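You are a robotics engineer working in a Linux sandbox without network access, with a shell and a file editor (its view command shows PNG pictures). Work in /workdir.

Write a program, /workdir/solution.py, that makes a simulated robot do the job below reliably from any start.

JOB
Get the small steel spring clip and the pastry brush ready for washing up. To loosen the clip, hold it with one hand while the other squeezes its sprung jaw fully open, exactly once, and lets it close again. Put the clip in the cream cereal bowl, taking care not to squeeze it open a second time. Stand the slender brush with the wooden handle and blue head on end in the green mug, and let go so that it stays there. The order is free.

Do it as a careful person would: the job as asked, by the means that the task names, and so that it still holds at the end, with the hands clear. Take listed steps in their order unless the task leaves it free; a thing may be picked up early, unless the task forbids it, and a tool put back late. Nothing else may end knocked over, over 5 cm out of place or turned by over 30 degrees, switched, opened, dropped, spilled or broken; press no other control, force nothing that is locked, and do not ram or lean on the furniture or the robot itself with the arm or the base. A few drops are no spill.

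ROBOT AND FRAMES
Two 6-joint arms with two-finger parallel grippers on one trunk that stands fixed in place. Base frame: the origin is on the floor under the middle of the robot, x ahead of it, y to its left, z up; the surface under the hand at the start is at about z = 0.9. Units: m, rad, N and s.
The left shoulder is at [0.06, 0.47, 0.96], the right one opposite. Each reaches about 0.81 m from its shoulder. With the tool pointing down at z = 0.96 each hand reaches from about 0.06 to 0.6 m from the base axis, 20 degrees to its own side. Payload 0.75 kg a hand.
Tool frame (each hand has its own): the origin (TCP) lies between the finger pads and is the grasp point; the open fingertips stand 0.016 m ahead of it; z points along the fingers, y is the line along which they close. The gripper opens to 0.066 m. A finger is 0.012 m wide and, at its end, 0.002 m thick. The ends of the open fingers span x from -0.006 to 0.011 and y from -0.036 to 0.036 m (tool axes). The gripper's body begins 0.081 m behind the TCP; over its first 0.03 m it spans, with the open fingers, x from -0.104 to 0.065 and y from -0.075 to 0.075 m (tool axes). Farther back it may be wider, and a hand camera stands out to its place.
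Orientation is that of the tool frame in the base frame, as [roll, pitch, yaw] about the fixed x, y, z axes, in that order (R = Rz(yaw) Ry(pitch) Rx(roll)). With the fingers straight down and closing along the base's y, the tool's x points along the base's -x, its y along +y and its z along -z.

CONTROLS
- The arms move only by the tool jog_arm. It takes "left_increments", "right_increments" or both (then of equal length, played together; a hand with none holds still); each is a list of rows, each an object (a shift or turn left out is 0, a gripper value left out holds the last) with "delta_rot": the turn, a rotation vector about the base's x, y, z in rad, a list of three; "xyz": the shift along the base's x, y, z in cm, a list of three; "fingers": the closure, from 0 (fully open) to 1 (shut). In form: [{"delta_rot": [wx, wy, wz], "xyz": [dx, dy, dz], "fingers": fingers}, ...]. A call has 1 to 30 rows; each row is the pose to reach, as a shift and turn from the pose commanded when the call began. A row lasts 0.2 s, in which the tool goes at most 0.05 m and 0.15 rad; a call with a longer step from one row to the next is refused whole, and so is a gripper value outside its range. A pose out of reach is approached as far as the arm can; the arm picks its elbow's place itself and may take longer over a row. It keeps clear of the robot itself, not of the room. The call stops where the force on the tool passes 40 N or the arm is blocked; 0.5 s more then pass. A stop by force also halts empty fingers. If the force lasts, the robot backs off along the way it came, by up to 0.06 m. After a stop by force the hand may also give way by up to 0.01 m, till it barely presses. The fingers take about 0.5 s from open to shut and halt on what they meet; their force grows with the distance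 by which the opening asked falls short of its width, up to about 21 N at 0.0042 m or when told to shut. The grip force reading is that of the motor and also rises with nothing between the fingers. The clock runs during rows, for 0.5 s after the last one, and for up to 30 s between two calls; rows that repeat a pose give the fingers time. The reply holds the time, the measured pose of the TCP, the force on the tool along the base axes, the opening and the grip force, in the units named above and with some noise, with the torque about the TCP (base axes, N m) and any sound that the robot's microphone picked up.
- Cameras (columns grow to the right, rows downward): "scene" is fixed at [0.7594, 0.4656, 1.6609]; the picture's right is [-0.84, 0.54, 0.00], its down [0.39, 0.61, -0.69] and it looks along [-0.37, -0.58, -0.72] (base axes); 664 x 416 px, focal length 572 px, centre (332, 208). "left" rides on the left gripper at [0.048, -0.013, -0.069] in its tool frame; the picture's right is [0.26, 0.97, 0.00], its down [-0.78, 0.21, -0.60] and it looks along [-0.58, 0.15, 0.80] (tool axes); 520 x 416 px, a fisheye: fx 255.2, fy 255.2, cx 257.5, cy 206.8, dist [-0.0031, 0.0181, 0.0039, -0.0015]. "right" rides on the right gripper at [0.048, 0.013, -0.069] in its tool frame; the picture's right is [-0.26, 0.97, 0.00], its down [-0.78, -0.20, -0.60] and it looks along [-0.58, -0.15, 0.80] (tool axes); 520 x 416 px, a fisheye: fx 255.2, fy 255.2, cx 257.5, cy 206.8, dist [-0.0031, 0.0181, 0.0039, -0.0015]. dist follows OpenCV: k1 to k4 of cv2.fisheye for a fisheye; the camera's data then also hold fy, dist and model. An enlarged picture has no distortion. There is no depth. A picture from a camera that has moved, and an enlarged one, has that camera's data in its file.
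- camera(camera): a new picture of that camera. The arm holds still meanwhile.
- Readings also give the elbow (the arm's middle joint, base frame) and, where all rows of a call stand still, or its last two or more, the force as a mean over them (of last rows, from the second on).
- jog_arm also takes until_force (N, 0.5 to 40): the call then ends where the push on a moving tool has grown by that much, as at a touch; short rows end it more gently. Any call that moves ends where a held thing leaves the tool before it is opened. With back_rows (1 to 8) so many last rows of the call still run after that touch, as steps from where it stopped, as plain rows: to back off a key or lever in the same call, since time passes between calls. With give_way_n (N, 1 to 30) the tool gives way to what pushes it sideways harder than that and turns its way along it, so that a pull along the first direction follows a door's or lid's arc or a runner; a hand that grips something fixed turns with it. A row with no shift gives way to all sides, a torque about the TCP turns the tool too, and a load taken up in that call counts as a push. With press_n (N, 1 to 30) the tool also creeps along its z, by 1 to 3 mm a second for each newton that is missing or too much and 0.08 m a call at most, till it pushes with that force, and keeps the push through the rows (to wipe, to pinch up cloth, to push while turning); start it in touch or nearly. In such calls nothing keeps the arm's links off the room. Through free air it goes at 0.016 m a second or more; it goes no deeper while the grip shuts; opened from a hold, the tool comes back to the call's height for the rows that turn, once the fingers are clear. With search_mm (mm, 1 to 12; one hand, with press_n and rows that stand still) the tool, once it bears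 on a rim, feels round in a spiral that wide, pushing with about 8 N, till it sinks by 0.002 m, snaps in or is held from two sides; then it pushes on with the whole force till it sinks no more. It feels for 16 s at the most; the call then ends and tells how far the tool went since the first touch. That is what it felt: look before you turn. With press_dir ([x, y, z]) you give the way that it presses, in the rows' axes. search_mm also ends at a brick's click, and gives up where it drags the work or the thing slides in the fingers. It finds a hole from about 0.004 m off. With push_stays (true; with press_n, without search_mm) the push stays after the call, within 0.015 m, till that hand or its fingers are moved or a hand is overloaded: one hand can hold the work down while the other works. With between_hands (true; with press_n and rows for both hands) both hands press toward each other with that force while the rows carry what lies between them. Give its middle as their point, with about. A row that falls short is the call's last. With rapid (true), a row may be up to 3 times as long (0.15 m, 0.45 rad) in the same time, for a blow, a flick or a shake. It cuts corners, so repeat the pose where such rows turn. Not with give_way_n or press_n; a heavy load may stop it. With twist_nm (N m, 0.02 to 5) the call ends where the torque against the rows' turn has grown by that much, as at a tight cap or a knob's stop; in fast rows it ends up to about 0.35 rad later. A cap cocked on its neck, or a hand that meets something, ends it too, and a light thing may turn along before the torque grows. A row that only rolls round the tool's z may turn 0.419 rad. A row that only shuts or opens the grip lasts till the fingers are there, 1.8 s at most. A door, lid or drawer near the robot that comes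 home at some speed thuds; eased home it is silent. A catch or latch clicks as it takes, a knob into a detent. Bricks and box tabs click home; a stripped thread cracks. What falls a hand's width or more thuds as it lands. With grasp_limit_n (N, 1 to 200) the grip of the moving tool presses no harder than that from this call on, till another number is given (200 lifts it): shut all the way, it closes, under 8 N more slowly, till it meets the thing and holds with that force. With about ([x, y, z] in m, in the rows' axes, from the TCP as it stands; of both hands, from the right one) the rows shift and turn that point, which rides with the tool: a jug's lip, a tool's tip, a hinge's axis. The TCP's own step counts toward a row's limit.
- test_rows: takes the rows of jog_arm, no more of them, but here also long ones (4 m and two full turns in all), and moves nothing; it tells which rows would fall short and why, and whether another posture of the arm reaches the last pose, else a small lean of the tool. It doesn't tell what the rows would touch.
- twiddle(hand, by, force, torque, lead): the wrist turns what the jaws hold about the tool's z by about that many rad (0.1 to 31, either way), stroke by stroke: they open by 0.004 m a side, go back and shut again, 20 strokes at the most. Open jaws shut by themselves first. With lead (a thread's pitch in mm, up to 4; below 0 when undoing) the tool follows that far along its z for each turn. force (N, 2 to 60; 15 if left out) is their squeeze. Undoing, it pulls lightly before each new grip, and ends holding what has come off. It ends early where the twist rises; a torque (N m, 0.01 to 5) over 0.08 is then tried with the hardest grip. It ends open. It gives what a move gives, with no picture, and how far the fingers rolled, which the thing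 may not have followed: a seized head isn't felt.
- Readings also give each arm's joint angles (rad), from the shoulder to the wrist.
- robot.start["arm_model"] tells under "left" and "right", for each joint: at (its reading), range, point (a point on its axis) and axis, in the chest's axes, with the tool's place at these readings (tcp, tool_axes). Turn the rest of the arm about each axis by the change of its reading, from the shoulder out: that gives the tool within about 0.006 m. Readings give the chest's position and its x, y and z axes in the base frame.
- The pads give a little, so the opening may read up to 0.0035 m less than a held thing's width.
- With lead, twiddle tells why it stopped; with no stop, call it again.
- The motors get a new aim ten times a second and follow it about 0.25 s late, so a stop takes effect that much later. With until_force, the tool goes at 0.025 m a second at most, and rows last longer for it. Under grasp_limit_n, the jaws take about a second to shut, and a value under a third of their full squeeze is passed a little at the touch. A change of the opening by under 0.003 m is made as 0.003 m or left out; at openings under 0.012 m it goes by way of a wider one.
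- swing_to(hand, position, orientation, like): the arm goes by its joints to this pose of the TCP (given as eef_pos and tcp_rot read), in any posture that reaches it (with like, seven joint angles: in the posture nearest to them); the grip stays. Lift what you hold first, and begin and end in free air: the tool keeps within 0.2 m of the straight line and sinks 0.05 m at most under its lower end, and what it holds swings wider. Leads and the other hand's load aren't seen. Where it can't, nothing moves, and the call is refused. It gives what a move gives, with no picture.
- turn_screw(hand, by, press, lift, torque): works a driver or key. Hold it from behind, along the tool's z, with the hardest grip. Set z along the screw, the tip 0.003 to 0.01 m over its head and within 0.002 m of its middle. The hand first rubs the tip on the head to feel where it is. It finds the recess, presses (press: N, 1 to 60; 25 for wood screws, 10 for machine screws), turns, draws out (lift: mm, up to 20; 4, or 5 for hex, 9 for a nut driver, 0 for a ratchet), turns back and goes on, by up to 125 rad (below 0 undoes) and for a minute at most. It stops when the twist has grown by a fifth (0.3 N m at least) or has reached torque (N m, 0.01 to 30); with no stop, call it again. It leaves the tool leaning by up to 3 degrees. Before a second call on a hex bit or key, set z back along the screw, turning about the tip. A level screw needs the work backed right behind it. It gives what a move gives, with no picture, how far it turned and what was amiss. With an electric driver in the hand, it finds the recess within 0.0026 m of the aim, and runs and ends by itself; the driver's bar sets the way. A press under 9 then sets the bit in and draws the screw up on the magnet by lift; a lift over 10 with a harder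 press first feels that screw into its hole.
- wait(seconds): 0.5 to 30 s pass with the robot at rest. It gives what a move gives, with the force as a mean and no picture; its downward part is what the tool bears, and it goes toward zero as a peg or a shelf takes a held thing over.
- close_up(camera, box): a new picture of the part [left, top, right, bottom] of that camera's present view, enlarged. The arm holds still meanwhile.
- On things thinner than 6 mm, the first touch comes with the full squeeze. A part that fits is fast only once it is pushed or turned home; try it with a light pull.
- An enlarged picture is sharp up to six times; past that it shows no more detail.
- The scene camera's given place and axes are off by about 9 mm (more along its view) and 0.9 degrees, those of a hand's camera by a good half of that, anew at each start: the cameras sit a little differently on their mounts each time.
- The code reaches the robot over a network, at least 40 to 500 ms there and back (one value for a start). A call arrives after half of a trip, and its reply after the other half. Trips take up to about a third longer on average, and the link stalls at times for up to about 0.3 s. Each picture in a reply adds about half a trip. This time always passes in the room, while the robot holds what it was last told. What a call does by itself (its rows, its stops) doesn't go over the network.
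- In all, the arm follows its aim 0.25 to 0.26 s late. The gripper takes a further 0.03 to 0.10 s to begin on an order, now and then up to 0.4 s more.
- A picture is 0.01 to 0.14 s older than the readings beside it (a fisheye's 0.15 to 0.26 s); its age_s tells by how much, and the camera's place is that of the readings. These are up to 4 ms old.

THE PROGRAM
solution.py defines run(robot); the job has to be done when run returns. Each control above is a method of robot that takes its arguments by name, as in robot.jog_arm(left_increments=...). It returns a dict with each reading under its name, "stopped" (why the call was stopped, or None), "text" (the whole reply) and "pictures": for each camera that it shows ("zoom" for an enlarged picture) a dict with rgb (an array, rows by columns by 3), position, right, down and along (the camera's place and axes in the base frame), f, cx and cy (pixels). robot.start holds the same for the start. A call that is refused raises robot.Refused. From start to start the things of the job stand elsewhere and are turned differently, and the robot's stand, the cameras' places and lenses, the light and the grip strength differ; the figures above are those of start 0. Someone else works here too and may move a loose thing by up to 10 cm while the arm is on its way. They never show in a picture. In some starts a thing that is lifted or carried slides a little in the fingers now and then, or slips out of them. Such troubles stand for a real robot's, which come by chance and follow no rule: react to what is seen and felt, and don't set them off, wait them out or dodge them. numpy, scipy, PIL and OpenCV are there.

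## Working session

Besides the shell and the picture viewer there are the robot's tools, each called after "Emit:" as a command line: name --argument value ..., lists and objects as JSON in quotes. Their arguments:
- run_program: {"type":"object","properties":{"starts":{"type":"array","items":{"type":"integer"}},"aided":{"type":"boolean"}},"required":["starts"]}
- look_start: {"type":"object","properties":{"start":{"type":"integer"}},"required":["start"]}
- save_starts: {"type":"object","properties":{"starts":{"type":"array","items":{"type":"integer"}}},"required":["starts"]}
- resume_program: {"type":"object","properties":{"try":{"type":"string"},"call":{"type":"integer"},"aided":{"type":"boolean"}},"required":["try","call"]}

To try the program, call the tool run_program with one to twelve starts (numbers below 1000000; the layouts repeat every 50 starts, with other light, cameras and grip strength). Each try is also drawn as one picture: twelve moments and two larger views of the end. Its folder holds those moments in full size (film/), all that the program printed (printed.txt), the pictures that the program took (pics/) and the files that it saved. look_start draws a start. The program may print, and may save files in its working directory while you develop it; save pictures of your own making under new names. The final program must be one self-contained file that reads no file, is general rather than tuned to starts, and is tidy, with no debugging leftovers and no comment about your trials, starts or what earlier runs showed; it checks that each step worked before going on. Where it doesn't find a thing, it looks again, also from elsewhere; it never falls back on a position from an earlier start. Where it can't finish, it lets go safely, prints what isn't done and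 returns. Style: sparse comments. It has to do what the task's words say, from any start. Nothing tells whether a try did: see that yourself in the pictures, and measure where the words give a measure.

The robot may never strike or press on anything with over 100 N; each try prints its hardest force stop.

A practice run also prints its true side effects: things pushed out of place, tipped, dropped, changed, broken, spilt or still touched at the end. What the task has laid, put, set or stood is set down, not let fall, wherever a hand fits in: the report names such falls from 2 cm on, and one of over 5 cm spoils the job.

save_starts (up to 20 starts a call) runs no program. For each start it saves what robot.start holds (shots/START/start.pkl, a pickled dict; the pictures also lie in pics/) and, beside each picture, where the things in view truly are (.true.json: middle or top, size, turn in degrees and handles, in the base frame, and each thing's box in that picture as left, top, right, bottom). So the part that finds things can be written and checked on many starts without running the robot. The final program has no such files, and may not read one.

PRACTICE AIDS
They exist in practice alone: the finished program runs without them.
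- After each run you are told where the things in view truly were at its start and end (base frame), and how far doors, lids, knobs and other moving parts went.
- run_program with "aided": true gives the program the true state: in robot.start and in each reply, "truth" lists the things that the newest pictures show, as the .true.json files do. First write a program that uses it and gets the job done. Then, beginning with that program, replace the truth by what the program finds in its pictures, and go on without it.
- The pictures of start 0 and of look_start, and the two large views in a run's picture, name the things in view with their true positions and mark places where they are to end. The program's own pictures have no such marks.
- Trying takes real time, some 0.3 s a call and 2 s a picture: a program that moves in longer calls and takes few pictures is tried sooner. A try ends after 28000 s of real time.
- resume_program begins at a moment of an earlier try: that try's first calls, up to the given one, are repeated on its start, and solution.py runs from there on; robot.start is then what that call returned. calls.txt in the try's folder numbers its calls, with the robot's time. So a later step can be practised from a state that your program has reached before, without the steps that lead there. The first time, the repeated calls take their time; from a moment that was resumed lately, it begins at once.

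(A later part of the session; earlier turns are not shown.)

```bash
cd /workdir/dev && cat src/f_solid.py src/g_room.py
```

```text
# ------------------------------------------- seeing the bowl, the mug and the brush
# A vessel's frame stands under its middle. The brush's lies at the bristles' end, x pointing out, y across.

CREAM, GREEN, BLUE, WOOD = range(4)
BOWL = np.array([[33, 0], [33, 5], [46, 12], [57, 23], [66, 36], [72, 51], [75, 66.5]]) / 1000  # radius, height
MUG = np.array([[34, 0], [37.5, 3], [38.1, 8], [39.2, 94]]) / 1000
BRUSH = np.array([[-197, 8.8, 3.7], [-160, 8.2, 3.7], [-120, 8.3, 3.7], [-90, 9.8, 3.7], [-61, 12.9, 3.7],
                  [-60, 17.3, 5.5], [0, 17.8, 4.5]]) / 1000  # place, half width, half thickness


def silhouette(profile, eye, count):
    """Evenly spread points of a convex vessel's outline, and their outward normals."""
    cloud = np.concatenate([ring(r, z, np.arange(72) * np.pi / 36) for r, z in profile])
    along = unit(cloud.mean(0) - eye)
    across = unit(np.cross(along, [1.0, 0.01, 0.0]))
    flat = (cloud - eye) @ np.c_[across, np.cross(along, across)] / ((cloud - eye) @ along)[:, None]
    hull = cv2.convexHull(np.float32(1000 * flat), returnPoints=False)[:, 0]
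    hull = np.r_[hull, hull[0]]
    run = np.r_[0, np.cumsum(np.linalg.norm(np.diff(flat[hull], axis=0), axis=1))]
    at = np.arange(count) * run[-1] / count
    points = np.stack([np.interp(at, run, c) for c in cloud[hull].T], 1)
    out = unit(np.cross(np.roll(points, 1, 0) - np.roll(points, -1, 0), points - eye))
    return points, out * np.sign(np.sum(out * (points - cloud.mean(0))))


def bowl_outline(eye):
    return silhouette(BOWL, eye, 72) + (np.full(72, CREAM),)


def mug_outline(eye):
    points, out = silhouette(MUG, eye, 64)
    side = points[:, 2] < MUG[-1, 1] - 0.003
    lip = ring(0.0375, 0.095, heading(eye) + np.linspace(-1.25, 1.25, 22))
    inward = unit(np.cross(np.cross(UP, lip), lip - eye))
    return np.r_[points[side], lip], np.r_[out[side], inward], np.full(side.sum() + len(lip), GREEN)


def brush_outline(eye):
    x = np.tile(np.r_[np.arange(-0.192, -0.064, 0.008), np.arange(-0.054, -0.006, 0.007)], 2)
    axis = x[:, None] * [1.0, 0, 0]
    out = unit(np.cross([1.0, 0, 0], eye - axis)) * np.repeat([1, -1], len(x) // 2)[:, None]
    half = np.stack([0 * x] + [np.interp(x, BRUSH[:, 0], BRUSH[:, k]) for k in (1, 2)], 1)
    points = axis + np.tanh(6 * out) * (half - 0.0035).clip(0) + 0.0035 * out
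    facing, t = np.sign(eye), np.linspace(-1, 1, 7)[:, None]
    edge_on = abs(eye[1]) > 3 * abs(eye[2])
    row = t * [0, 0, 0.0035] + facing * [0, 0.017, 0] if edge_on else t * [0, 0.012, 0] + facing * [0, 0, 0.004]
    cap = ring(1.0, 0.0, np.pi + np.linspace(-0.9, 0.9, 9) * abs(unit(eye)[2]))
    points = np.r_[points, [-0.0015, 0, 0] - facing[0] * row, [-0.0595, 0, 0] + row[1:-1:2], [-0.1975, 0, 0] + 0.0085 * cap]
    out = np.r_[out, [[1.0, 0, 0]] * 7, [[-1.0, 0, 0]] * 3, cap]
    return points, out, np.where(points[:, 0] > -0.061, BLUE, WOOD)


class Solid:
    """A thing known by its outline, inside which a tint is stronger than outside."""

    def __init__(self, outline, tint, anchor, radii, bounds, sure):
        self.outline, self.tint, self.anchor, self.radii = outline, tint, np.array(anchor), radii
        self.bounds, self.sure = bounds, sure

    def headings(self, view, place):
        """The orientations worth trying: for the brush, those that have wood behind the head."""
        if self.tint != BLUE:
            return [np.eye(3)]
        angles = np.radians(np.arange(0, 360, 3))
        along = place - np.linspace(0.04, 0.15, 12)[:, None, None] * ring(1, 0, angles)
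        wood = sample(view.tints(), view.project(along), cv2.BORDER_REPLICATE)[..., WOOD].mean(0)
        return [rz(a) for a in angles[np.argsort(ndimage.uniform_filter1d(wood, 13, mode="wrap") - wood)[:10]]]

    def edges(self, view, T, reach):
        points, out, tints = self.outline(apply(inv(T), view.camera[:3, 3]))
        points, out = apply(T, points), out @ T[:3, :3].T
        uv, n = view.project(points), normals(view, points, unit(np.cross(out, points - view.camera[:3, 3])))
        s = np.arange(-int(2 * reach) - 4, int(2 * reach) + 5) / 2
        values = sample(view.tints(), uv[:, None] + n[:, None] * s[None, :, None], cv2.BORDER_REPLICATE)
        values = values[np.arange(len(uv)), :, tints]
        if WOOD in tints:  # the hanging hole looks more wooden than the handle
            values[tints == WOOD] = values[tints == WOOD].clip(max=np.median(np.quantile(values[tints == WOOD], 0.8, 1)))
        step = sum(values[:, 4 - k:len(s) - 4 - k] - values[:, 4 + k:len(s) - 4 + k] for k in (2, 3, 4)) / 3
        return points, n, s[4:-4], step * view.sees(points)[:, None], tints

    def fit(self, view, T, tilt=0.03):
        """The pose pulled onto the picture, and the share of the outline that agrees."""
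        T = settle(view, T, lambda T, reach: self.edges(view, T, reach)[:4], self.bounds.mean(0),
                   (0.008, 0.005, 0.003, 0.002, 0.0015), leeway(tilt, 0.15, 0.03))
        points, _, s, step, tints = self.edges(view, T, 5)
        close = np.abs(s[np.argmax(step, 1)]) <= 1.3 + 0.0004 * view.scale(points)
        agree, seen = np.tanh(2 * step.max(1).clip(0)) * close, view.sees(points)
        shares = [agree[tints == k].sum() / np.sum(0.3 + 0.7 * seen[tints == k])
                  for k in np.unique(tints) if seen[tints == k].mean() > 0.2] or [0.0]
        return T, 0.7 * min(shares) + 0.3 * max(shares)

    def search(self, view, turns, place, shift, deep, tilt=0.03, anchor=None):
        """The best match among these orientations with the anchor near a place."""
        anchor = self.anchor if anchor is None else anchor
        places, best = lattice(view, place, shift, 0.005, [-deep, 0, deep]), (-9, None)
        for R in turns:
            points, out, tints = self.outline((view.camera[:3, 3] - place) @ R + anchor)
            uv = [view.project(places[:, None] + (points + d * out - anchor) @ R.T) for d in (-0.004, 0.005)]
            step = np.subtract(*[sample(view.tints(), u)[:, np.arange(len(tints)), tints] for u in uv])
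            scores = (np.tanh(step) * sample(view.free, uv[0]) * sample(view.free, uv[1])).mean(1)
            if scores.max() > best[0]:
                best = scores.max(), through(R, anchor, places[np.argmax(scores)])
        return self.fit(view, best[1], tilt)

    def find(self, view):
        """The thing at rest on the counter, anywhere in the picture: pose, score."""
        grid = GRID + self.anchor[2] * UP
        uv = view.project(grid)
        seen, tint = sample(view.free, uv), sample(view.tints(), uv)[..., self.tint] / (1 if self.tint == CREAM else 3)
        spots = 0
        for way in ring(1 / CELL, 0, np.arange(24) * np.pi / 12)[:, :2]:
            inner, outer = (np.rint(r * way).astype(int) for r in self.radii)
            spots += (np.tanh(np.roll(tint, inner, (0, 1)) - np.roll(tint, outer, (0, 1)))
                      * np.roll(seen, inner, (0, 1)) * np.roll(seen, outer, (0, 1)) / 24)
        spots = cv2.GaussianBlur(spots, (0, 0), 1.0)
        peaks = np.argwhere((spots == ndimage.maximum_filter(spots, 9)) & (spots > 0.15))
        found = [self.search(view, self.headings(view, grid[at]), grid[at], 0.4 * self.radii[1], 0.025)
                 for at in sorted(map(tuple, peaks), key=lambda at: -spots[at])[:14 if self.tint == CREAM else 4]]
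        return best_of((T, score) for T, score in found if abs(T[2, 3] - TABLE) < 0.07 and self.shown(view, T) > 0.55)

    def shown(self, view, T):
        return view.sees(apply(T, self.outline(apply(inv(T), view.camera[:3, 3]))[0])).mean()

    def locate(self, view, expected):
        """The thing where it is expected, else nearby if beyond doubt: pose (or None), score."""
        found, middle = [], self.bounds.mean(0)
        if expected is not None and self.shown(view, expected) > 0.3:
            turns = [rz(a) @ expected[:3, :3] for a in ((-0.1, -0.05, 0, 0.05, 0.1) if self.tint == BLUE else [0])]
            found = [self.fit(view, expected), self.search(view, turns, apply(expected, self.anchor), 0.025, 0.015)]
            found = [f for f in found if f[1] > 0.55]
        if best_of(found)[1] < self.sure:
            T, score = self.find(view)
            if score > self.sure and (expected is None or np.linalg.norm(apply(T - expected, middle)) < 0.17):
                return T, score
        return best_of(found)


SOLIDS = {
    "bowl": Solid(bowl_outline, CREAM, [0, 0, 0.062], (0.064, 0.088), ring(0.075, 0.06, np.arange(8) * np.pi / 4), 0.78),
    "mug": Solid(mug_outline, GREEN, [0, 0, 0.025], (0.015, 0.075), box([-0.03, -0.03, 0], [0.03, 0.03, 0.095]), 0.7),
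    "brush": Solid(brush_outline, BLUE, [-0.03, 0, 0], (0.01, 0.04), box([-0.206, -0.015, 0], [0, 0.015, 0]), 0.72)}


# ---------------------------------------------------------------- the room

def trace(corners):
    return np.concatenate([np.linspace(a, b, int(np.hypot(*np.subtract(b, a)) / 3) + 2)
                           for a, b in zip(corners, corners[1:])]) / 1000


# The middle of each vessel's wall, as radius and height; the mug's handle may be on any side.
WALLS = {"bowl": trace([(0, 6), (33, 6.5), (45, 13.5), (55.5, 24.3), (64, 37), (70, 51.6), (73, 66)]),
         "mug": trace([(0, 93), (37, 93), (42, 83), (64, 83), (76, 68), (72, 42), (37, 15), (37, 0)])}
BODIES = {"clip": np.array([[*p, 0.001 + 0.15 * max(0, p[2] - 0.015)] for p in [*clip_wire(0.012)[0], *CLIP_CORNERS]]),
          "brush": np.array([[x, 0, 0, 0.007] for x in np.arange(-0.2, -0.06, 0.01)]
                            + [[x, y, 0, 0.006] for x in np.arange(-0.055, 0, 0.01) for y in (-0.012, 0.012)])}
GRIPS = {"clip": HOOK, "brush": np.array([-0.145, 0.0, 0.0])}
CLUTTER = TABLE + 0.115  # above the crockery


def grip_height(name, T):
    return 0.005 if name == "brush" else HOOK[2] if T[2, 2] > 0.7 else 0.0065


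def at_rest(name, T):
    """A seen pose, set level."""
    if name in WALLS:
        R, point = np.eye(3), WALLS[name][:, 1].max() * UP
    else:
        rests = RESTS if name == "clip" else [np.eye(3), rx(np.pi)]
        R, point = rz(heading(T[:3, 0])) @ max(rests, key=lambda rest: rest[2] @ T[2, :3]), GRIPS[name]
    return through(R, point, apply(T, point))


def headroom(spheres):
    """How far parts stay above the crockery, which is taller toward the wall, and ahead of the robot's mast."""
    above = spheres[:, 2] - CLUTTER - 0.5 * (spheres[:, 0] - 0.62).clip(0)
    return np.min(np.minimum(above, np.hypot(spheres[:, 0], spheres[:, 1]) - 0.1) - spheres[:, 3])


def apart(a, b):
    return np.min(cdist(a[:, :3], b[:, :3]) - a[:, 3:] - b[:, 3])


class Room:
    """Where the things of the job were last seen, and where the counter was seen to be bare."""

    def __init__(self):
        self.things = {}
        self.bare = np.zeros(GRID.shape[:2], bool)
        self.space = self.unknown = np.zeros(GRID.shape[:2])

    def chart(self, view):
        uv = view.project(GRID)
        seen = (sample(view.free, uv) > 0.99) & (view.scale(GRID) > 450)
        near = seen & (np.abs(GRID[..., 0] - 0.4) < 0.12) & (np.abs(GRID[..., 1]) < 0.35)
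        if near.sum() < 500:
            return
        tints = sample(view.tints(), uv)
        edges = sample(cv2.dilate(np.linalg.norm(view.slopes(), axis=2), np.ones((3, 3))), uv)
        plain = seen & (edges < 1.0) & (np.abs(tints - np.median(tints[near], 0)) < [3.0, 0.9, 0.7, 1.1]).all(2)
        labels, count = ndimage.label(ndimage.binary_opening(plain, iterations=2))
        sizes = np.bincount(labels[near], minlength=count + 1)
        self.bare |= (labels > 0) & (sizes[labels] > 250)
        self.refresh()

    def refresh(self):
        self.space = CELL * ndimage.distance_transform_edt(ndimage.binary_closing(self.bare))
        low = self.bare | ((np.cumsum(self.bare, 0) == 0) & (GRID[..., 0] < 0.35))
        for name in set(BODIES) & set(self.things):
            spots = apply(self.things[name], BODIES[name][::3, :3])
            low |= cdist(GRID.reshape(-1, 3)[:, :2], spots[:, :2]).min(1).reshape(low.shape) < 0.035
        self.unknown = ndimage.uniform_filter(ndimage.binary_dilation(
            ndimage.binary_opening(~low, iterations=4), iterations=4).astype(float), 5)

    @staticmethod
    def read(chart, points):
        cells = np.rint((np.asarray(points)[..., :2] - GRID[0, 0, :2]) / CELL).astype(int)
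        return chart[tuple(np.clip(cells, 0, np.array(chart.shape) - 1).T)]

    def clearance(self, spheres, ignore=()):
        """The least distance from parts to the known things."""
        least = 1.0
        for name, T in self.things.items():
            if name in ignore:
                continue
            if name in WALLS:
                d = spheres[:, :3] - T[:3, 3]
                distance = cdist(np.c_[np.hypot(d[:, 0], d[:, 1]), d[:, 2]], WALLS[name]).min(1)
                least = min(least, np.min(distance - spheres[:, 3]) - 0.0025)
            else:
                least = min(least, apart(spheres, placed(T, BODIES[name])))
        return least

    def risk(self, spheres):
        """How deep the bulky parts dip to where unknown things may stand."""
        bulky = spheres[spheres[:, 3] > 0.012]
        return np.max((CLUTTER - bulky[:, 2] + bulky[:, 3]).clip(0) * self.read(self.unknown, bulky))
```

```bash
cd /workdir/dev && cat src/h_plan.py
```

```text
# ---------------------------------------------------------------- planning

GAPE = {"clip": 0.030, "brush": 0.040}  # the fingers' opening around each thing
CLIP_MIDDLE = np.array([0.016, 0.0, 0.012])
MUG_FLOOR, OVER_MUG = 0.012, 0.125


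def short(value, wanted):
    return max(0.0, wanted - value)


def strain(q):
    """How awkward a posture is."""
    return 0.1 * abs(q[3]) + short(q[4], 0.6) + short(q[2], 0.8) + short(2.8, abs(q[5])) + short(2.0, q[4])


def bearing(arm, place):
    return heading(place - arm.kin.shoulder)


def hover(arm, T, load=None, spare=0.6):
    """A pose above the crockery with a straight way down to T, or None."""
    parts = placed(T, hand_spheres(0.04) if load is None else np.r_[hand_spheres(0.04), load])
    rise = max(0.02, 0.006 - headroom(parts))
    for slant in (0.0, 0.25, 0.5, 0.75):
        above = shifted(T, rise * (UP - slant * rz(bearing(arm, T[:3, 3]))[:, 0]))
        if arm.kin.inverse(above, spare) is not None and arm.line(T, above, spare, 0.05):
            return above
    return None


def route(room, arm, goal):
    """Joint waypoints that keep above the crockery and clear of the other arm, or None."""
    other = arm.other.spheres(arm.other.q)

    def margins(q):
        parts = arm.spheres(q)
        return np.array([headroom(parts), apart(parts, other), room.clearance(parts), 0.8 - parts[:, 0].max(),
                         parts[-1, 0] - 0.3 if arm.load else 1.0])

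    def clear(a, b):
        steps = RANDOM.permutation(np.linspace(a, b, int(np.abs(b - a).max() / 0.08) + 3)[1:])
        return all(arm.kin.allows(q, -0.3) and np.all(margins(q) > needed) for q in steps)

    needed = np.min([[0.025, 0.06, 0.04, 0.0, 0.02], margins(arm.q), margins(goal)], 0) - [0.004, 0.005, 0.004, 0.01, 0.02]
    if clear(arm.q, goal):
        return [goal]
    for spread in np.linspace(0.05, 1.0, 400):
        shares = np.sort(np.array([[0.25], [0.75]]) + spread * RANDOM.normal(0, 0.4, (2, 6)), 0).clip(0, 1)
        noise = RANDOM.normal([0, -0.3, 0, 0, 0, 0], [0.3, 0.3, 0.4, 0.2, 0.4, 0.1], (2, 6))
        path = [arm.q, *(arm.q + shares * (goal - arm.q) + spread * noise), goal]
        if all(clear(a, b) for a, b in zip(path, path[1:])):
            return path[1:]
    return None


def plan_view(arm, points, distance, dip, swing=0.0, postures=()):
    """A pose whose camera has these points in view, looking down by about dip and across the arm by about swing.
    It leaves room for further postures of the other arm."""
    target, other = points.mean(0), np.concatenate([arm.other.spheres(q) for q in [arm.other.q, *postures]])
    sight = arm.mount[:3, :3] @ [0, -0.33, 0.94]
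    aim = rot(np.arccos(sight[2]) * unit(np.cross(sight, UP)))

    def tool(x):
        F = rz(bearing(arm, target) + x[0]) @ ry(np.pi / 2 + x[1]) @ rz(x[2])
        return through(F @ aim, arm.mount[:3, 3], target - x[3] * F[:, 2])

    def cost(x):
        T = tool(x)
        q = arm.kin.inverse(T)
        if q is None:
            return np.inf
        parts = arm.spheres(q)
        if headroom(parts) < 0.005 or apart(parts, other) < 0.06:
            return np.inf
        hidden = 1 - sample(arm.lens.free, arm.lens.project(points, T @ arm.mount)).mean()
        return (3 * hidden + 0.5 * abs(x[0] - swing) + abs(x[1] - dip) + 5 * abs(x[3] - distance)
                + 0.5 * strain(q) + 0.1 * np.abs(q - arm.q).max())

    x, _ = cheapest(cost, [-1.3, max(0.15, dip - 0.7), -3, 0.8 * distance], [1.3, dip + 0.4, 3, 1.8 * distance], 500)
    return None if x is None else tool(x)


def grasp_pose(name, lying, pitch, roll, yaw, flipped=False):
    """The fingertips at the counter around a thing's grip, pitched to point toward its jaw or head."""
    away = heading(lying[:3, 0]) + (np.pi if name == "brush" else 0)
    R = rz(away + yaw) @ rx(roll) @ ry(np.pi + pitch) @ rz(np.pi * flipped)
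    depth = (grip_height(name, lying) - 0.005 * abs(R[2, 0]) - 0.008 * abs(R[2, 1])) / -R[2, 2]
    return through(R, TIP - [0, 0, depth + (0.002 if name == "brush" else 0)], apply(lying, GRIPS[name]))


def grasp_cost(room, arm, name, T, spare=1.3):
    q = arm.kin.inverse(T, spare)
    above = None if q is None else hover(arm, T, spare=spare / 2)
    if above is None:
        return np.inf
    parts = arm.spheres(q, GAPE[name])
    bulky = parts[parts[:, 3] > 0.012]
    clearance = min(room.clearance(parts + np.r_[s * (above - T)[:3, 3], 0], [name]) for s in (0, 0.25, 0.5))
    if clearance < 0.001 or np.min(bulky[:, 2] - bulky[:, 3]) < TABLE + 0.022:
        return np.inf
    return 0.5 * strain(q) + 60 * short(clearance, 0.018) + 15 * room.risk(parts)


def plan_clip_grasp(room, arm, makeshift=False):
    """The tool's pose on the hook, leaning away from the lever (or None), and its cost.
    A makeshift grasp only serves to move the clip, and may be on the coil."""
    lying = room.things["clip"]

    def tool(x):
        along = -HOOK[0] * (makeshift and x[4] > 0 and lying[2, 2] > 0.7)
        return grasp_pose("clip", shifted(lying, along * lying[:3, 0]), *x[:3], flipped=makeshift and x[3] > 0)

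    def cost(x):
        return grasp_cost(room, arm, "clip", tool(x)) + np.abs(x[:3] - [0.4 * (not makeshift), 0, 0]) @ [1, 2, 2.5]

    x, least = cheapest(cost, [-0.6 if makeshift else 0.12, -0.25, -0.2, -1, -1], [0.62, 0.25, 0.2, 1, 1], 200, 100)
    return (None if x is None else tool(x)), least


def plan_drop(room, arm, grip):
    """The pose that holds the clip as low in the bowl as the hand allows, or None, and its cost."""
    bowl, load = room.things["bowl"][:3, 3], placed(grip, BODIES["clip"])
    least = [np.inf]

    def tool(x):
        R = rz(bearing(arm, bowl)) @ rx(x[0]) @ ry(np.pi - x[1]) @ rz(x[2])
        return through(R, apply(grip, CLIP_MIDDLE), bowl + x[3:])

    def cost(x):
        T = tool(x)
        q = arm.kin.inverse(T)
        if q is None:
            return np.inf
        parts, clip, upward = arm.spheres(q, 0.026), placed(T, load), (T @ grip)[2]
        value = (100 * x[5] + 20 * np.hypot(x[3], x[4]) + 0.4 * strain(q) + 8 * room.risk(parts)
                 + 2 * short(max(abs(upward[1]), upward[2]), 0.3)  # so that it lies down instead of standing on its lever
                 + 300 * short(0.062, np.linalg.norm(clip[:, :2] - bowl[:2], axis=1).max())
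                 + 600 * short(room.clearance(clip, ["clip"]), 0.004) + 600 * short(room.clearance(parts, ["clip"]), 0.007))
        if value < least[0]:
            above = hover(arm, T, load, 0.4)
            if above is None or min(room.clearance(np.r_[parts, clip] + np.r_[s * (above - T)[:3, 3], 0], ["clip"])
                                    - 0.001 - 0.01 * s for s in (0, 0.15, 0.3, 0.5)) < 0:
                return np.inf
            least[0] = value
        return value

    found = []
    for _ in range(3):
        least[0] = np.inf
        found.append(cheapest(cost, [-0.7, -0.4, -3.1, -0.035, -0.035, 0.014], [0.7, 1.35, 3.1, 0.035, 0.035, 0.062],
                              500, 500))
    x, value = min(found, key=lambda f: f[1])
    return (None if x is None else tool(x)), value


def pinch(share, side, slack=0.0):
    """The squeezing hand in the clip's frame, one pad on the lever's tip and one under the stem, and its opening."""
    slope = np.radians(8.5 + 24 * (1 - share))
    across, along = np.array([-np.sin(slope), 0, np.cos(slope)]), np.array([np.cos(slope), 0, np.sin(slope)])
    stem, tip = np.array([0.036, -0.001, 0.0093]), ry(share * JAW_TRAVEL) @ (CLIP_LEVER[3] - COIL) + COIL
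    width = (tip - stem) @ across + WIRE
    y, z = side * across, np.cos(0.26) * np.array([0, side, 0]) + np.sin(0.26) * along
    middle = stem - 0.0087 * along + (width / 2 + slack) * across
    return through(np.c_[np.cross(y, z), y, z], TIP - [0, 0, 0.014], middle), width


def pinch_room(grip, side):
    """The distance that the squeezing hand keeps from the holding one."""
    holding = placed(inv(grip), hand_spheres(0.012))
    return min(apart(holding, placed(T, hand_spheres(round(width + extra, 3))))
               for (T, width), extra in ((pinch(0, side), 0.014), (pinch(0.5, side), 0), (pinch(1, side), 0)))


def plan_meeting(room, holder):
    """Where to hold the clip for the other hand, and the side that hand comes from; or None."""
    squeezer, found = holder.other, []

    def clip(x):
        R = rz(bearing(holder, x[3:]) + x[0]) @ ry(np.pi - x[1]) @ rz(x[2])
        return pose(R @ holder.grip[:3, :3], x[3:])

    for side in (1, -1):
        if pinch_room(holder.grip, side) < 0.002:
            continue
        pinches = [pinch(0, side)[0] @ pose(p=[0, 0, -0.08]), pinch(0, side)[0], pinch(1, side)[0]]

        def cost(x):
            C = clip(x)
            held = holder.kin.inverse(C @ inv(holder.grip))
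            qs = [None] if held is None else [squeezer.kin.inverse(C @ T, 3) for T in pinches]
            if any(q is None for q in qs) or np.ptp(qs, axis=0).max() > 1.0:
                return np.inf
            if min(headroom(holder.spheres(held)), *[headroom(squeezer.spheres(q, 0.06)) - 0.01 for q in qs]) < 0:
                return np.inf
            return (0.5 * strain(held) + max(map(strain, qs)) + 2 * short(2.5, np.abs(qs)[:, 5].max()) + 4 * x[5]
                    + 8 * short(room.read(room.space, x[3:]), 0.1) + 0.05 * np.abs(held - holder.q).max())

        x, value = cheapest(cost, [-1.5, -0.5, -3.1, 0.3, -0.2, 1.02], [1.5, 1.5, 3.1, 0.45, 0.2, 1.2], 1500, 300)
        if x is not None:
            found.append((value, clip(x), side))
    return min(found, key=lambda f: f[0])[1:] if found else None


def plan_lay(room, arm, takers):
    """A pose that lays the load on bare counter, where one of these arms can take it well; or None."""
    name, body = arm.load, BODIES[arm.load]
    rest = at_rest(name, pose(ry(np.pi)) @ arm.grip)

    def lying(x):
        return through(rz(x[2]) @ rest[:3, :3], GRIPS[name], np.r_[x[:2], arm.floor + grip_height(name, rest)])

    def tool(x):
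        T = lying(x) @ inv(arm.grip)
        parts = placed(T, hand_spheres(GAPE[name]))
        return shifted(T, short(np.min(parts[:, 2] - parts[:, 3]), arm.floor - 0.003) * UP)

    def cost(x):
        T = lying(x)
        value = (40 * short(room.read(room.space, placed(T, body)).min(), 0.05)
                 + 60 * short(room.clearance(placed(T, body)), 0.05) + grasp_cost(room, arm, name, tool(x)))
        if takers and value < np.inf:
            value += min(grasp_cost(room, taker, name, grasp_pose(name, T, 0.4, 0, 0)) for taker in takers)
        return value

    x, _ = cheapest(cost, [0.3, -0.4, -np.pi], [0.5, 0.4, np.pi], 900, 200)
    return None if x is None else tool(x)


def stand_pose(room, arm, grip, swing, lean, height):
    """The tool's pose with the brush's end on the mug's axis and its handle leaning away from the hand."""
    mug = room.things["mug"][:3, 3]
    down = grip[:3, 0]
    ahead = unit(UP - down[2] * down)
    R = rz(bearing(arm, mug) + swing) @ ry(lean) @ np.array([ahead, np.cross(-down, ahead), -down])
    return through(R, grip[:3, 3], mug + height * UP)


def stand_cost(room, arm, grip, swing, lean):
    low = stand_pose(room, arm, grip, swing, lean, MUG_FLOOR)
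    high, back = shifted(low, (OVER_MUG - MUG_FLOOR) * UP), low @ pose(p=[0, 0, -0.07])
    qs = [arm.kin.inverse(T, 1.6) for T in (low, high, back)]
    if any(q is None for q in qs) or np.ptp(qs, axis=0).max() > 1.2:
        return np.inf
    parts = arm.spheres(qs[0], 0.045)
    clearance = room.clearance(parts, ["brush"])
    if clearance < 0.004 or np.min(parts[:, 2] - parts[:, 3]) < TABLE + 0.02:
        return np.inf
    return max(map(strain, qs)) + 60 * short(clearance, 0.025) + 25 * room.risk(parts) + 0.1 * abs(swing) - lean


def plan_stand(room, arm, grip):
    """The swing and lean with which to stand the brush in the mug, or None."""
    return cheapest(lambda x: stand_cost(room, arm, grip, *x), [-1.4, 0.08], [1.4, 0.24], 150, 60)[0]


def plan_brush_grasp(room, arm, makeshift=False):
    """The tool's pose on the handle, or None, and the cost of that grasp and of standing the brush with it."""
    lying = room.things["brush"]

    def tool(x):
        return grasp_pose("brush", lying, *x[:3], flipped=x[3] > 0)

    def cost(x):
        value = grasp_cost(room, arm, "brush", tool(x)) + np.abs(x[:3] - [0.4, 0, 0]) @ [0.7, 3, 4] + 0.4 * (x[3] > 0)
        return value if makeshift or value == np.inf else value + stand_cost(room, arm, inv(tool(x)) @ lying, x[4], 0.2)

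    x, least = cheapest(cost, [-0.5, -0.2, -0.1, -1, -1.4], [0.6, 0.2, 0.1, 1, 1.4], 700, 250)
    return (None if x is None else tool(x)), least
```

```bash
cd /workdir/dev && cat src/i_job.py
```

```text
# ------------------------------------------------------------------ the job

LOOKOUTS = [(0.45, 0.15, 0.0), (0.45, -0.15, 0.0), (0.36, 0.32, 0.5), (0.36, -0.32, -0.5), (0.58, 0.05, 0.6),
            (0.58, -0.05, -0.6), (0.6, 0.3, -0.5), (0.6, -0.3, 0.5), (0.3, 0.01, 0.0)]  # x, y, swing
CLIP_LIKELY, CLIP_SURE = 0.34, 0.42
DIP = {"clip": 0.003, "brush": 0.005}  # aimed this much lower, the fingertips just touch the counter


def behind(T, distance):
    return T @ pose(p=[0, 0, -distance])


class Job:
    def __init__(self, robot):
        self.robot, self.room, self.scene = robot, Room(), SceneCamera(robot)
        self.arms = left, right = Arm(robot, "left"), Arm(robot, "right")
        left.other, right.other = right, left
        self.things = self.room.things
        self.squeezed = self.in_bowl = self.in_mug = False
        self.witness = None  # the hand that watches the mug, once the brush may be in it

    def holder(self, name):
        return next((arm for arm in self.arms if arm.load == name), None)

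    # ---- moving about

    def travel(self, arm, T):
        self.withdraw(arm)
        goal = None if T is None else arm.kin.inverse(T, 0)
        if goal is None:
            raise Setback("the %s arm cannot reach its next pose" % arm.hand)
        arm.move(lambda: route(self.room, arm, goal), 0.7 if arm.load else 1.0)

    def withdraw(self, arm):
        if arm.way_out is not None:
            way_out, arm.way_out = arm.way_out, None
            arm.go(way_out)

    def park(self, arm):
        T = pose(ry(np.pi), [0.28, 0.45 * SIDE[arm.hand], 1.17])
        if gap(arm.tool, T)[0] > 0.03:
            self.travel(arm, T)

    # ---- looking

    def solids(self, view):
        found = {name: solid.locate(view, self.things.get(name)) for name, solid in SOLIDS.items()
                 if not (name == "brush" and (self.holder(name) or self.witness))}
        solidshot('solids', view, found)  #D
        return {name: T for name, (T, _) in found.items() if T is not None}

    def survey(self, lookout=None):
        """Takes in the counter with the scene camera, or with a hand that looks at a place."""
        eye = self.scene
        if lookout:
            eye = self.arms[lookout[1] < 0]
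            self.park(eye.other)
            self.travel(eye, plan_view(eye, ring(0.1, TABLE, np.arange(6)) + [*lookout[:2], 0], 0.36, 0.95, lookout[2]))
        view = eye.look()
        found = self.solids(view)
        correction = eye.level(view, found) if lookout else np.eye(4)
        self.things.update({name: at_rest(name, view.grounded(correction @ T)) for name, T in found.items()})
        self.room.chart(view)
        note('survey', lookout, {n: self.things[n][:3, 3] for n in found}, lookout and np.degrees(rotvec(eye.kin.skew)))  #D
        return eye, view

    def spot_clip(self, eye, view):
        found = []
        for place in tangles(view)[:4]:
            close = eye.zoom(place, 0.075)
            T, score = find_clip(close)
            clipshot('spot', close, T, score)  #D
            if score > CLIP_LIKELY:
                found.append((at_rest("clip", close.grounded(T)), score))
            if score > CLIP_SURE:
                break
        if found:
            self.things["clip"] = best_of(found)[0]

    def need(self, name):
        """Looks from one place after another until it is known where a thing is."""
        for lookout in [None] + LOOKOUTS:
            if name in self.things:
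                break
            eye, view = self.survey(lookout)
            if name == "clip":
                self.spot_clip(eye, view)
        if name not in self.things:
            raise Setback("the %s is nowhere to be seen" % name)
        self.room.refresh()

    def update(self, name, seen):
        """Notes a close sighting; returns how far the thing is from where it was taken to be."""
        expected = self.things.pop(name)
        if seen is None:
            raise Setback("the %s is not where it was" % name)
        self.things[name] = at_rest(name, seen)
        points = BODIES[name][:, :3] if name in BODIES else np.zeros((1, 3))
        note('update', name, 1e3 * (apply(self.things[name], GRIPS.get(name, UP * 0)) - apply(expected, GRIPS.get(name, UP * 0))), np.degrees(rotvec(seen[:3, :3] @ expected[:3, :3].T)))  #D
        return np.linalg.norm(apply(self.things[name], points) - apply(expected, points), axis=1).max()

    def sight(self, arm, name, afresh=False):
        if name in SOLIDS:
            view = arm.look()
            T, score = SOLIDS[name].locate(view, self.things[name])
            solidshot('sight', view, {name: (T, score)})  #D
            return self.update(name, T)
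        view = arm.zoom(apply(self.things[name], CLIP_CORNERS), 0.035 if afresh else 0.01)
        T, score = find_clip(view) if afresh else track_clip(view, self.things[name], 0.009, 0.1, UP)
        clipshot('sight', view, T, score)  #D
        return self.update(name, T if score > CLIP_LIKELY else None)

    def check_grip(self, arm):
        """Sees how the clip sits in the fingers; returns how far it has slid."""
        before = apply(arm.grip, CLIP_CORNERS)
        view = arm.zoom(apply(arm.tool, before), 0.015)
        T, score = track_clip(view, view.tool @ arm.grip, 0.015, 0.4, view.tool[:3, 1])
        clipshot('held', view, T, score)  #D
        if score > CLIP_LIKELY:
            arm.grip = inv(view.tool) @ T
        note('grip', score, arm.width, 1e3 * apply(arm.grip, HOOK), np.degrees(rotvec(arm.grip[:3, :3] @ ry(np.pi))))  #D
        return np.linalg.norm(apply(arm.grip, CLIP_CORNERS) - before, axis=1).max()

    # ---- taking and laying down

    def take(self, name, plan, takers):
        """Picks a thing up as the next step needs it, else in any way that lets it be moved."""
        for arms, makeshift, limit in ((takers, False, 3.0), (self.arms, True, np.inf)):
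            T, cost, arm = min((plan(self.room, arm, makeshift) + (arm,) for arm in arms), key=lambda found: found[1])
            note('take', name, makeshift, arm.hand, cost)  #D
            if cost < limit:
                return self.pick(arm, name, inv(T) @ self.things[name])
        self.things.pop(name)
        raise Setback("no hand can get at the %s" % name)

    def pick(self, arm, name, grip):
        self.park(arm.other)
        self.travel(arm, hover(arm, self.things[name] @ inv(grip)))
        arm.release(OPENING)
        self.things.update({other: at_rest(other, T) for other, T in self.solids(arm.look()).items() if other != name})
        for height, tolerance in ((0.04, 0.06), (0.014, 0.02), (-DIP[name], 0.012)):
            moved = self.sight(arm, name, afresh=arm.way_out is None)
            T = self.things[name] @ inv(grip)
            if moved > tolerance or grasp_cost(self.room, arm, name, T, 0.3) == np.inf:
                raise Setback("the %s lies otherwise than expected" % name)
            above = hover(arm, T, spare=0.1)
            if arm.way_out is None:
                arm.go(above)
                arm.set_width(GAPE[name])
            arm.way_out = above
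            arm.go(between(T, above, height / (above - T)[2, 3]), 0.3, 0.002 + height / 20 if height > 0 else 1.0)
        arm.set_width(0.0)
        note('closed', arm.width)  #D
        if not 0.006 < arm.width < 0.022:
            arm.release(GAPE[name])
            raise Setback("the fingers missed the %s" % name)
        lying = self.things.pop(name)
        arm.load, arm.grip = name, inv(arm.tool) @ lying
        arm.grip[1, 3] -= apply(arm.grip, GRIPS[name])[1]
        arm.floor = apply(lying, GRIPS[name])[2] - grip_height(name, lying)
        self.withdraw(arm)

    def lay(self, arm, takers=()):
        name, T = arm.load, plan_lay(self.room, arm, takers)
        if T is None:
            raise Setback("there is no place to lay the %s" % name)
        self.travel(arm, hover(arm, T))
        arm.way_out = arm.tool
        arm.go(shifted(T, 0.015 * UP), 0.3, 0.003)
        arm.go(shifted(T, 0.002 * UP), 0.2)
        self.things[name] = at_rest(name, arm.tool @ arm.grip)
        arm.release(GAPE[name])
        self.withdraw(arm)

    def reaching(self, name, reach):
        """The arms that get to a vessel; the nearer one in any case."""
        distances = [np.linalg.norm(self.things[name][:3, 3] - arm.kin.shoulder) for arm in self.arms]
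        return [arm for arm, d in zip(self.arms, distances) if d <= max(reach, min(distances))]

    # ---- the clip

    def clip_step(self):
        self.need("bowl")
        arm, takers = self.holder("clip"), self.reaching("bowl", 0.77)
        if arm is None:
            self.in_bowl = self.squeezed and "clip" not in self.things and self.clip_in_bowl()
            if not self.in_bowl:
                self.need("clip")
                self.take("clip", plan_clip_grasp, takers)
            return
        self.park(arm.other)
        self.check_grip(arm)
        plan = plan_drop(self.room, arm, arm.grip)[0] if self.squeezed else plan_meeting(self.room, arm)
        if plan is None:
            self.lay(arm, takers)
        elif self.squeezed:
            self.put_in_bowl(arm, plan)
        else:
            self.squeeze(arm.other, self.meet(arm, *plan), plan[1])

    def meet(self, holder, clip, side):
        """Brings the other hand's fingers around lever and stem; returns the clip's pose as that hand sees it."""
        arm, (ready, width) = holder.other, pinch(0, side, 0.002)
        self.travel(holder, clip @ inv(holder.grip))
        self.check_grip(holder)
        note('room', side, pinch_room(holder.grip, side))  #D
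        if pinch_room(holder.grip, side) < 0:
            raise Setback("the clip has slid in the fingers")
        clip = holder.tool @ holder.grip
        arm.release(OPENING)
        self.travel(arm, behind(clip @ ready, 0.07))
        for distance, doubt in ((0.035, 0.033), (0.0, 0.009), (0.0, 0.006)):
            view = arm.zoom(apply(clip, CLIP_CORNERS), doubt + 0.003)
            seen, score = track_clip(view, clip, doubt, 0.2, clip[:3, 1], 0.015)
            if seen is not None:
                hide_fingers(view, seen @ inv(holder.grip), holder.width)
                seen, score = polish_clip(view, seen, clip_wire(0.0015), 0.008)
            clipshot('meet', view, seen, score)  #D
            if score < CLIP_LIKELY - 0.04:
                raise Setback("the %s hand does not see the clip" % arm.hand)
            note('meet', score, 1e3 * apply(inv(clip) @ seen, COIL) - 1e3 * COIL, np.degrees(rotvec(clip[:3, :3].T @ seen[:3, :3])))  #D
            clip = seen
            if arm.way_out is None:
                arm.set_width(width + 0.014)
                arm.go(behind(clip @ ready, 0.06))
            arm.way_out = behind(clip @ ready, 0.075)
            arm.go(behind(clip @ ready, distance), 0.3, 0.002)
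        return clip

    def squeeze(self, arm, clip, side):
        def close_to(share, extra):
            T, width = pinch(share, side)
            q = arm.kin.inverse(clip @ T, -0.3)
            arm.follow([arm.q if q is None else q], 0.3, [max(0.0, width + extra)])
            note('close', share, width, arm.width, arm.other.width, 1e3 * (arm.tool - clip @ T)[:3, 3])  #D

        def opened():
            view = arm.zoom(apply(clip, CLIP_CORNERS), 0.008)
            T, share, score = track_jaw(view, clip)
            clipshot('jaw%.2f' % share, view, T, score, share * JAW_TRAVEL); note('jaw', share, score, (TRUE('clip jaw') or {}).get('now'))  #D
            return share

        shares, seen = [0.0], []
        try:
            for step in range(1, 7):
                shares.append(step / 6)
                close_to(shares[-1], -0.002)
                if step in (3, 5):
                    seen.append(opened())
                if step == 3 and seen[0] < 0.1:
                    raise Setback("the fingers missed the lever")
            arm.set_width(0.0)
            seen.append(opened())
            note('full', arm.width)  #D
            self.squeezed = 0.0105 < arm.width < 0.018 or max(seen) > 0.8
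        finally:
            for share in shares[-2::-1]:
                close_to(share, 0.0 if share else 0.014)
        self.withdraw(arm)
        if not self.squeezed:
            raise Setback("the jaw did not open fully")

    def put_in_bowl(self, arm, T):
        above = hover(arm, T, placed(arm.grip, BODIES["clip"]), 0.4)
        bowl = self.things["bowl"][:3, 3]
        self.travel(arm, above)
        for share, tolerance in ((0.5, 0.04), (1.0, 0.015)):
            if self.sight(arm, "bowl") > tolerance:
                raise Setback("the bowl stands otherwise than expected")
            if self.check_grip(arm) > 0.008:
                raise Setback("the clip has slid in the fingers")
            shift = self.things["bowl"][:3, 3] - bowl
            if arm.line(shifted(above, shift), shifted(T, shift)) is None:
                raise Setback("the bowl is farther than expected")
            if arm.way_out is None:
                arm.go(shifted(above, shift))
            arm.way_out = shifted(above, shift)
            arm.go(shifted(between(above, T, share), shift), 0.3, 0.003 if share < 1 else 1.0)
        note('drop', apply(arm.tool @ arm.grip, CLIP_MIDDLE) - self.things['bowl'][:3, 3]); self.scene.zoom(T[:3, 3], 0.1); note(TRUE('wire hanging clip'))  #D
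        arm.release(0.026)
        self.withdraw(arm)
        arm.release(OPENING)

    def clip_in_bowl(self):
        arm = min(self.arms, key=lambda arm: gap(arm.tool, self.things["bowl"])[0])
        self.park(arm.other)
        for swing in (0.0, 0.7, -0.7):
            inside = apply(self.things["bowl"], ring(0.055, 0.025, np.arange(6)))
            self.travel(arm, plan_view(arm, inside, 0.24, 1.1, swing))
            self.sight(arm, "bowl")
            view = arm.zoom(inside, 0.015)
            T, score = find_clip(view, self.things["bowl"][2, 3] + 0.012)
            clipshot('inbowl', view, T, score)  #D
            if score > CLIP_LIKELY - 0.06 and np.linalg.norm(apply(T, CLIP_MIDDLE) - inside.mean(0)) < 0.06:
                return True
        return False

    # ---- the brush

    def brush_step(self):
        self.need("mug")
        arm = self.holder("brush")
        if arm is None:
            self.in_mug = self.witness is not None and self.brush_in_mug(self.witness)
            if not self.in_mug:
                self.need("brush")
                self.take("brush", plan_brush_grasp, self.arms)
            return
        stance = plan_stand(self.room, arm, arm.grip)
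        if stance is None:
            self.lay(arm, self.reaching("mug", 0.0))
        else:
            self.stand_in_mug(arm, stance)

    def close_mug(self, eye):
        view = eye.zoom(apply(self.things["mug"], SOLIDS["mug"].bounds), 0.06 if eye is self.scene else 0.03)
        T, score = SOLIDS["mug"].locate(view, self.things["mug"])
        solidshot('mug', view, {'mug': (T, score)})  #D
        return None if T is None else at_rest("mug", T)

    def hanging(self, eye, arm, slide):
        """One camera's sight of the held brush, which may have turned in the fingers:
        its pose from the mug (or None), and the line of sight."""
        mug, solid = self.close_mug(eye), SOLIDS["brush"]
        if mug is None:
            return None, None
        expected = mug @ inv(self.things["mug"]) @ arm.tool @ arm.grip
        view = eye.zoom(apply(expected, solid.bounds), 0.03 + 0.05 * slide)
        turns = [rot(b * view.camera[:3, 2]) @ expected[:3, :3] @ ry(a)
                 for a in np.linspace(-slide, slide, 2 * int(slide / 0.07) + 1) for b in (-0.04, 0, 0.04)]
        T, score = solid.search(view, turns, apply(expected, GRIPS["brush"]), 0.04, 0.015, 0.02, GRIPS["brush"])
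        solidshot('watch', view, {'brush': (T, score)})  #D
        return (inv(mug) @ T if score > 0.45 else None), unit(T[:3, 3] - view.camera[:3, 3])

    def watch(self, arm):
        """Brings the brush's grip and the mug's place into line with what the other hand and the scene camera see."""
        def adopt(seen):
            self.things["mug"] = pose(p=apply(arm.tool @ arm.grip - seen, GRIPS["brush"]))
            arm.grip = inv(arm.tool) @ self.things["mug"] @ seen

        if self.sight(arm.other, "mug") > 0.05:
            raise Setback("the mug stands otherwise than expected")
        seen, ray = self.hanging(arm.other, arm, 0.6)
        if seen is None:
            raise Setback("the %s hand does not see the brush" % arm.other.hand)
        note('watch', 1e3 * seen[:3, 3], np.degrees(rotvec((arm.tool @ arm.grip)[:3, :3].T @ seen[:3, :3])), brush_truth())  #D
        adopt(seen)
        second, other_ray = self.hanging(self.scene, arm, 0.15)
        if second is not None:
            across, miss = np.cross(ray, other_ray), np.cross((second - seen)[:3, 3], other_ray)
            further = across @ miss / (across @ across + 0.15)
            note('scene', 1e3 * further, 1e3 * np.linalg.norm(miss - further * across), 1e3 * (seen[:3, 3] + further * ray))  #D
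            if np.linalg.norm(miss - further * across) < 0.008 and abs(further) < 0.025:
                adopt(shifted(seen, further * ray))

    def stand_in_mug(self, arm, stance):
        def aim(height):
            return stand_pose(self.room, arm, arm.grip, *stance, height)

        eye, mug = arm.other, self.things["mug"][:3, 3]
        postures = [arm.kin.inverse(T, 0) for T in (aim(OVER_MUG), aim(MUG_FLOOR), behind(aim(MUG_FLOOR), 0.07))]
        self.park(eye)
        self.travel(arm, aim(OVER_MUG + 0.015))
        column = mug + np.concatenate([ring(0.035, z, np.arange(6)) for z in np.arange(0, 0.34, 0.04)])
        swing = RANDOM.uniform(-0.8, -0.3) * SIDE[eye.hand]
        self.travel(eye, plan_view(eye, column, 0.28, 0.35, swing, postures))
        self.witness, view = eye, eye.look()
        eye.level(view, self.solids(view))
        for _ in range(5):
            self.watch(arm)
            if gap(arm.tool, aim(OVER_MUG - 0.008))[0] < 0.007 and gap(arm.tool, aim(0))[1] < 0.08:
                break
            arm.go(aim(OVER_MUG - 0.008), 0.3, 0.003)
        else:
            raise Setback("the brush does not come to rest over the mug")
        arm.way_out = aim(OVER_MUG - 0.008)
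        arm.go(aim(OVER_MUG - 0.018), 0.3, 0.003, 1)
        arm.go(aim(MUG_FLOOR), 0.3)
        self.scene.zoom(mug + 0.1 * UP, 0.13); note('low', brush_truth())  #D
        self.things["brush"] = arm.tool @ arm.grip
        arm.release(0.045)
        arm.way_out = behind(arm.tool, 0.07)
        self.park(arm)

    def brush_in_mug(self, eye):
        """Looks for the handle rising out of the mug."""
        solid = SOLIDS["brush"]
        turns = [rz(a) @ ry(lean) @ rz(spin) @ ry(np.pi / 2)
                 for a in np.arange(0, 6.2, 0.2) for lean in (0.25, 0.4, 0.55) for spin in (0.0, 0.8, -0.8)]
        self.sight(eye, "mug")
        for camera in (eye, self.scene):
            mug = self.close_mug(camera)
            if mug is None:
                continue
            view = camera.zoom(apply(mug, box([-0.06, -0.06, 0.07], [0.06, 0.06, 0.2])), 0.03)
            hide(view, apply(mug, np.concatenate([ring(r, z, np.arange(0, 6.2, 0.4)) for r, z in MUG])), 0)
            T, score = solid.search(view, turns, apply(mug, 0.037 * UP), 0.02, 0.015, 0.06)
            solidshot('stood', view, {'brush': (T, score)}); note('stood', score, 1e3 * (T - mug)[:3, 3], T[:3, 0], brush_truth())  #D
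            if score > 0.55 and gap(T, mug)[0] < 0.05:
                self.things["brush"] = self.things["mug"] @ inv(mug) @ T
                return True
        self.witness = None
        self.things.pop("brush", None)
        return False

    # ---- the whole

    def attempt(self, step, *arguments):
        try:
            step(*arguments)
            return True
        except (Setback, self.robot.Refused) as trouble:
            print("Setback: %s." % trouble)
            return False

    def persist(self, name, step, done):
        failures = 0
        for _ in range(24):
            if done() or failures > 11:
                break
            if not self.attempt(step):
                failures += 1
                for arm in sorted(self.arms, key=lambda arm: bool(arm.load)):
                    self.attempt(self.withdraw, arm)
                if failures % 5 == 0 and self.holder(name):
                    self.attempt(self.lay, self.holder(name), self.arms)
        for _ in range(3):
            if self.holder(name):
                self.attempt(self.lay, self.holder(name))

    def run(self):
        for lookout in (None, LOOKOUTS[1], LOOKOUTS[0]):
            self.attempt(self.survey, lookout)
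        self.persist("clip", self.clip_step, lambda: self.in_bowl)
        self.persist("brush", self.brush_step, lambda: self.in_mug)
        for arm in self.arms:
            self.attempt(self.park, arm)
        missing = [text for text, done in (("squeezing the clip", self.squeezed), ("the clip in the bowl", self.in_bowl),
                                           ("the brush in the mug", self.in_mug)) if not done]
        print("Not done: %s." % ", ".join(missing) if missing else "Done.")


def run(robot):
    Job(robot).run()
```

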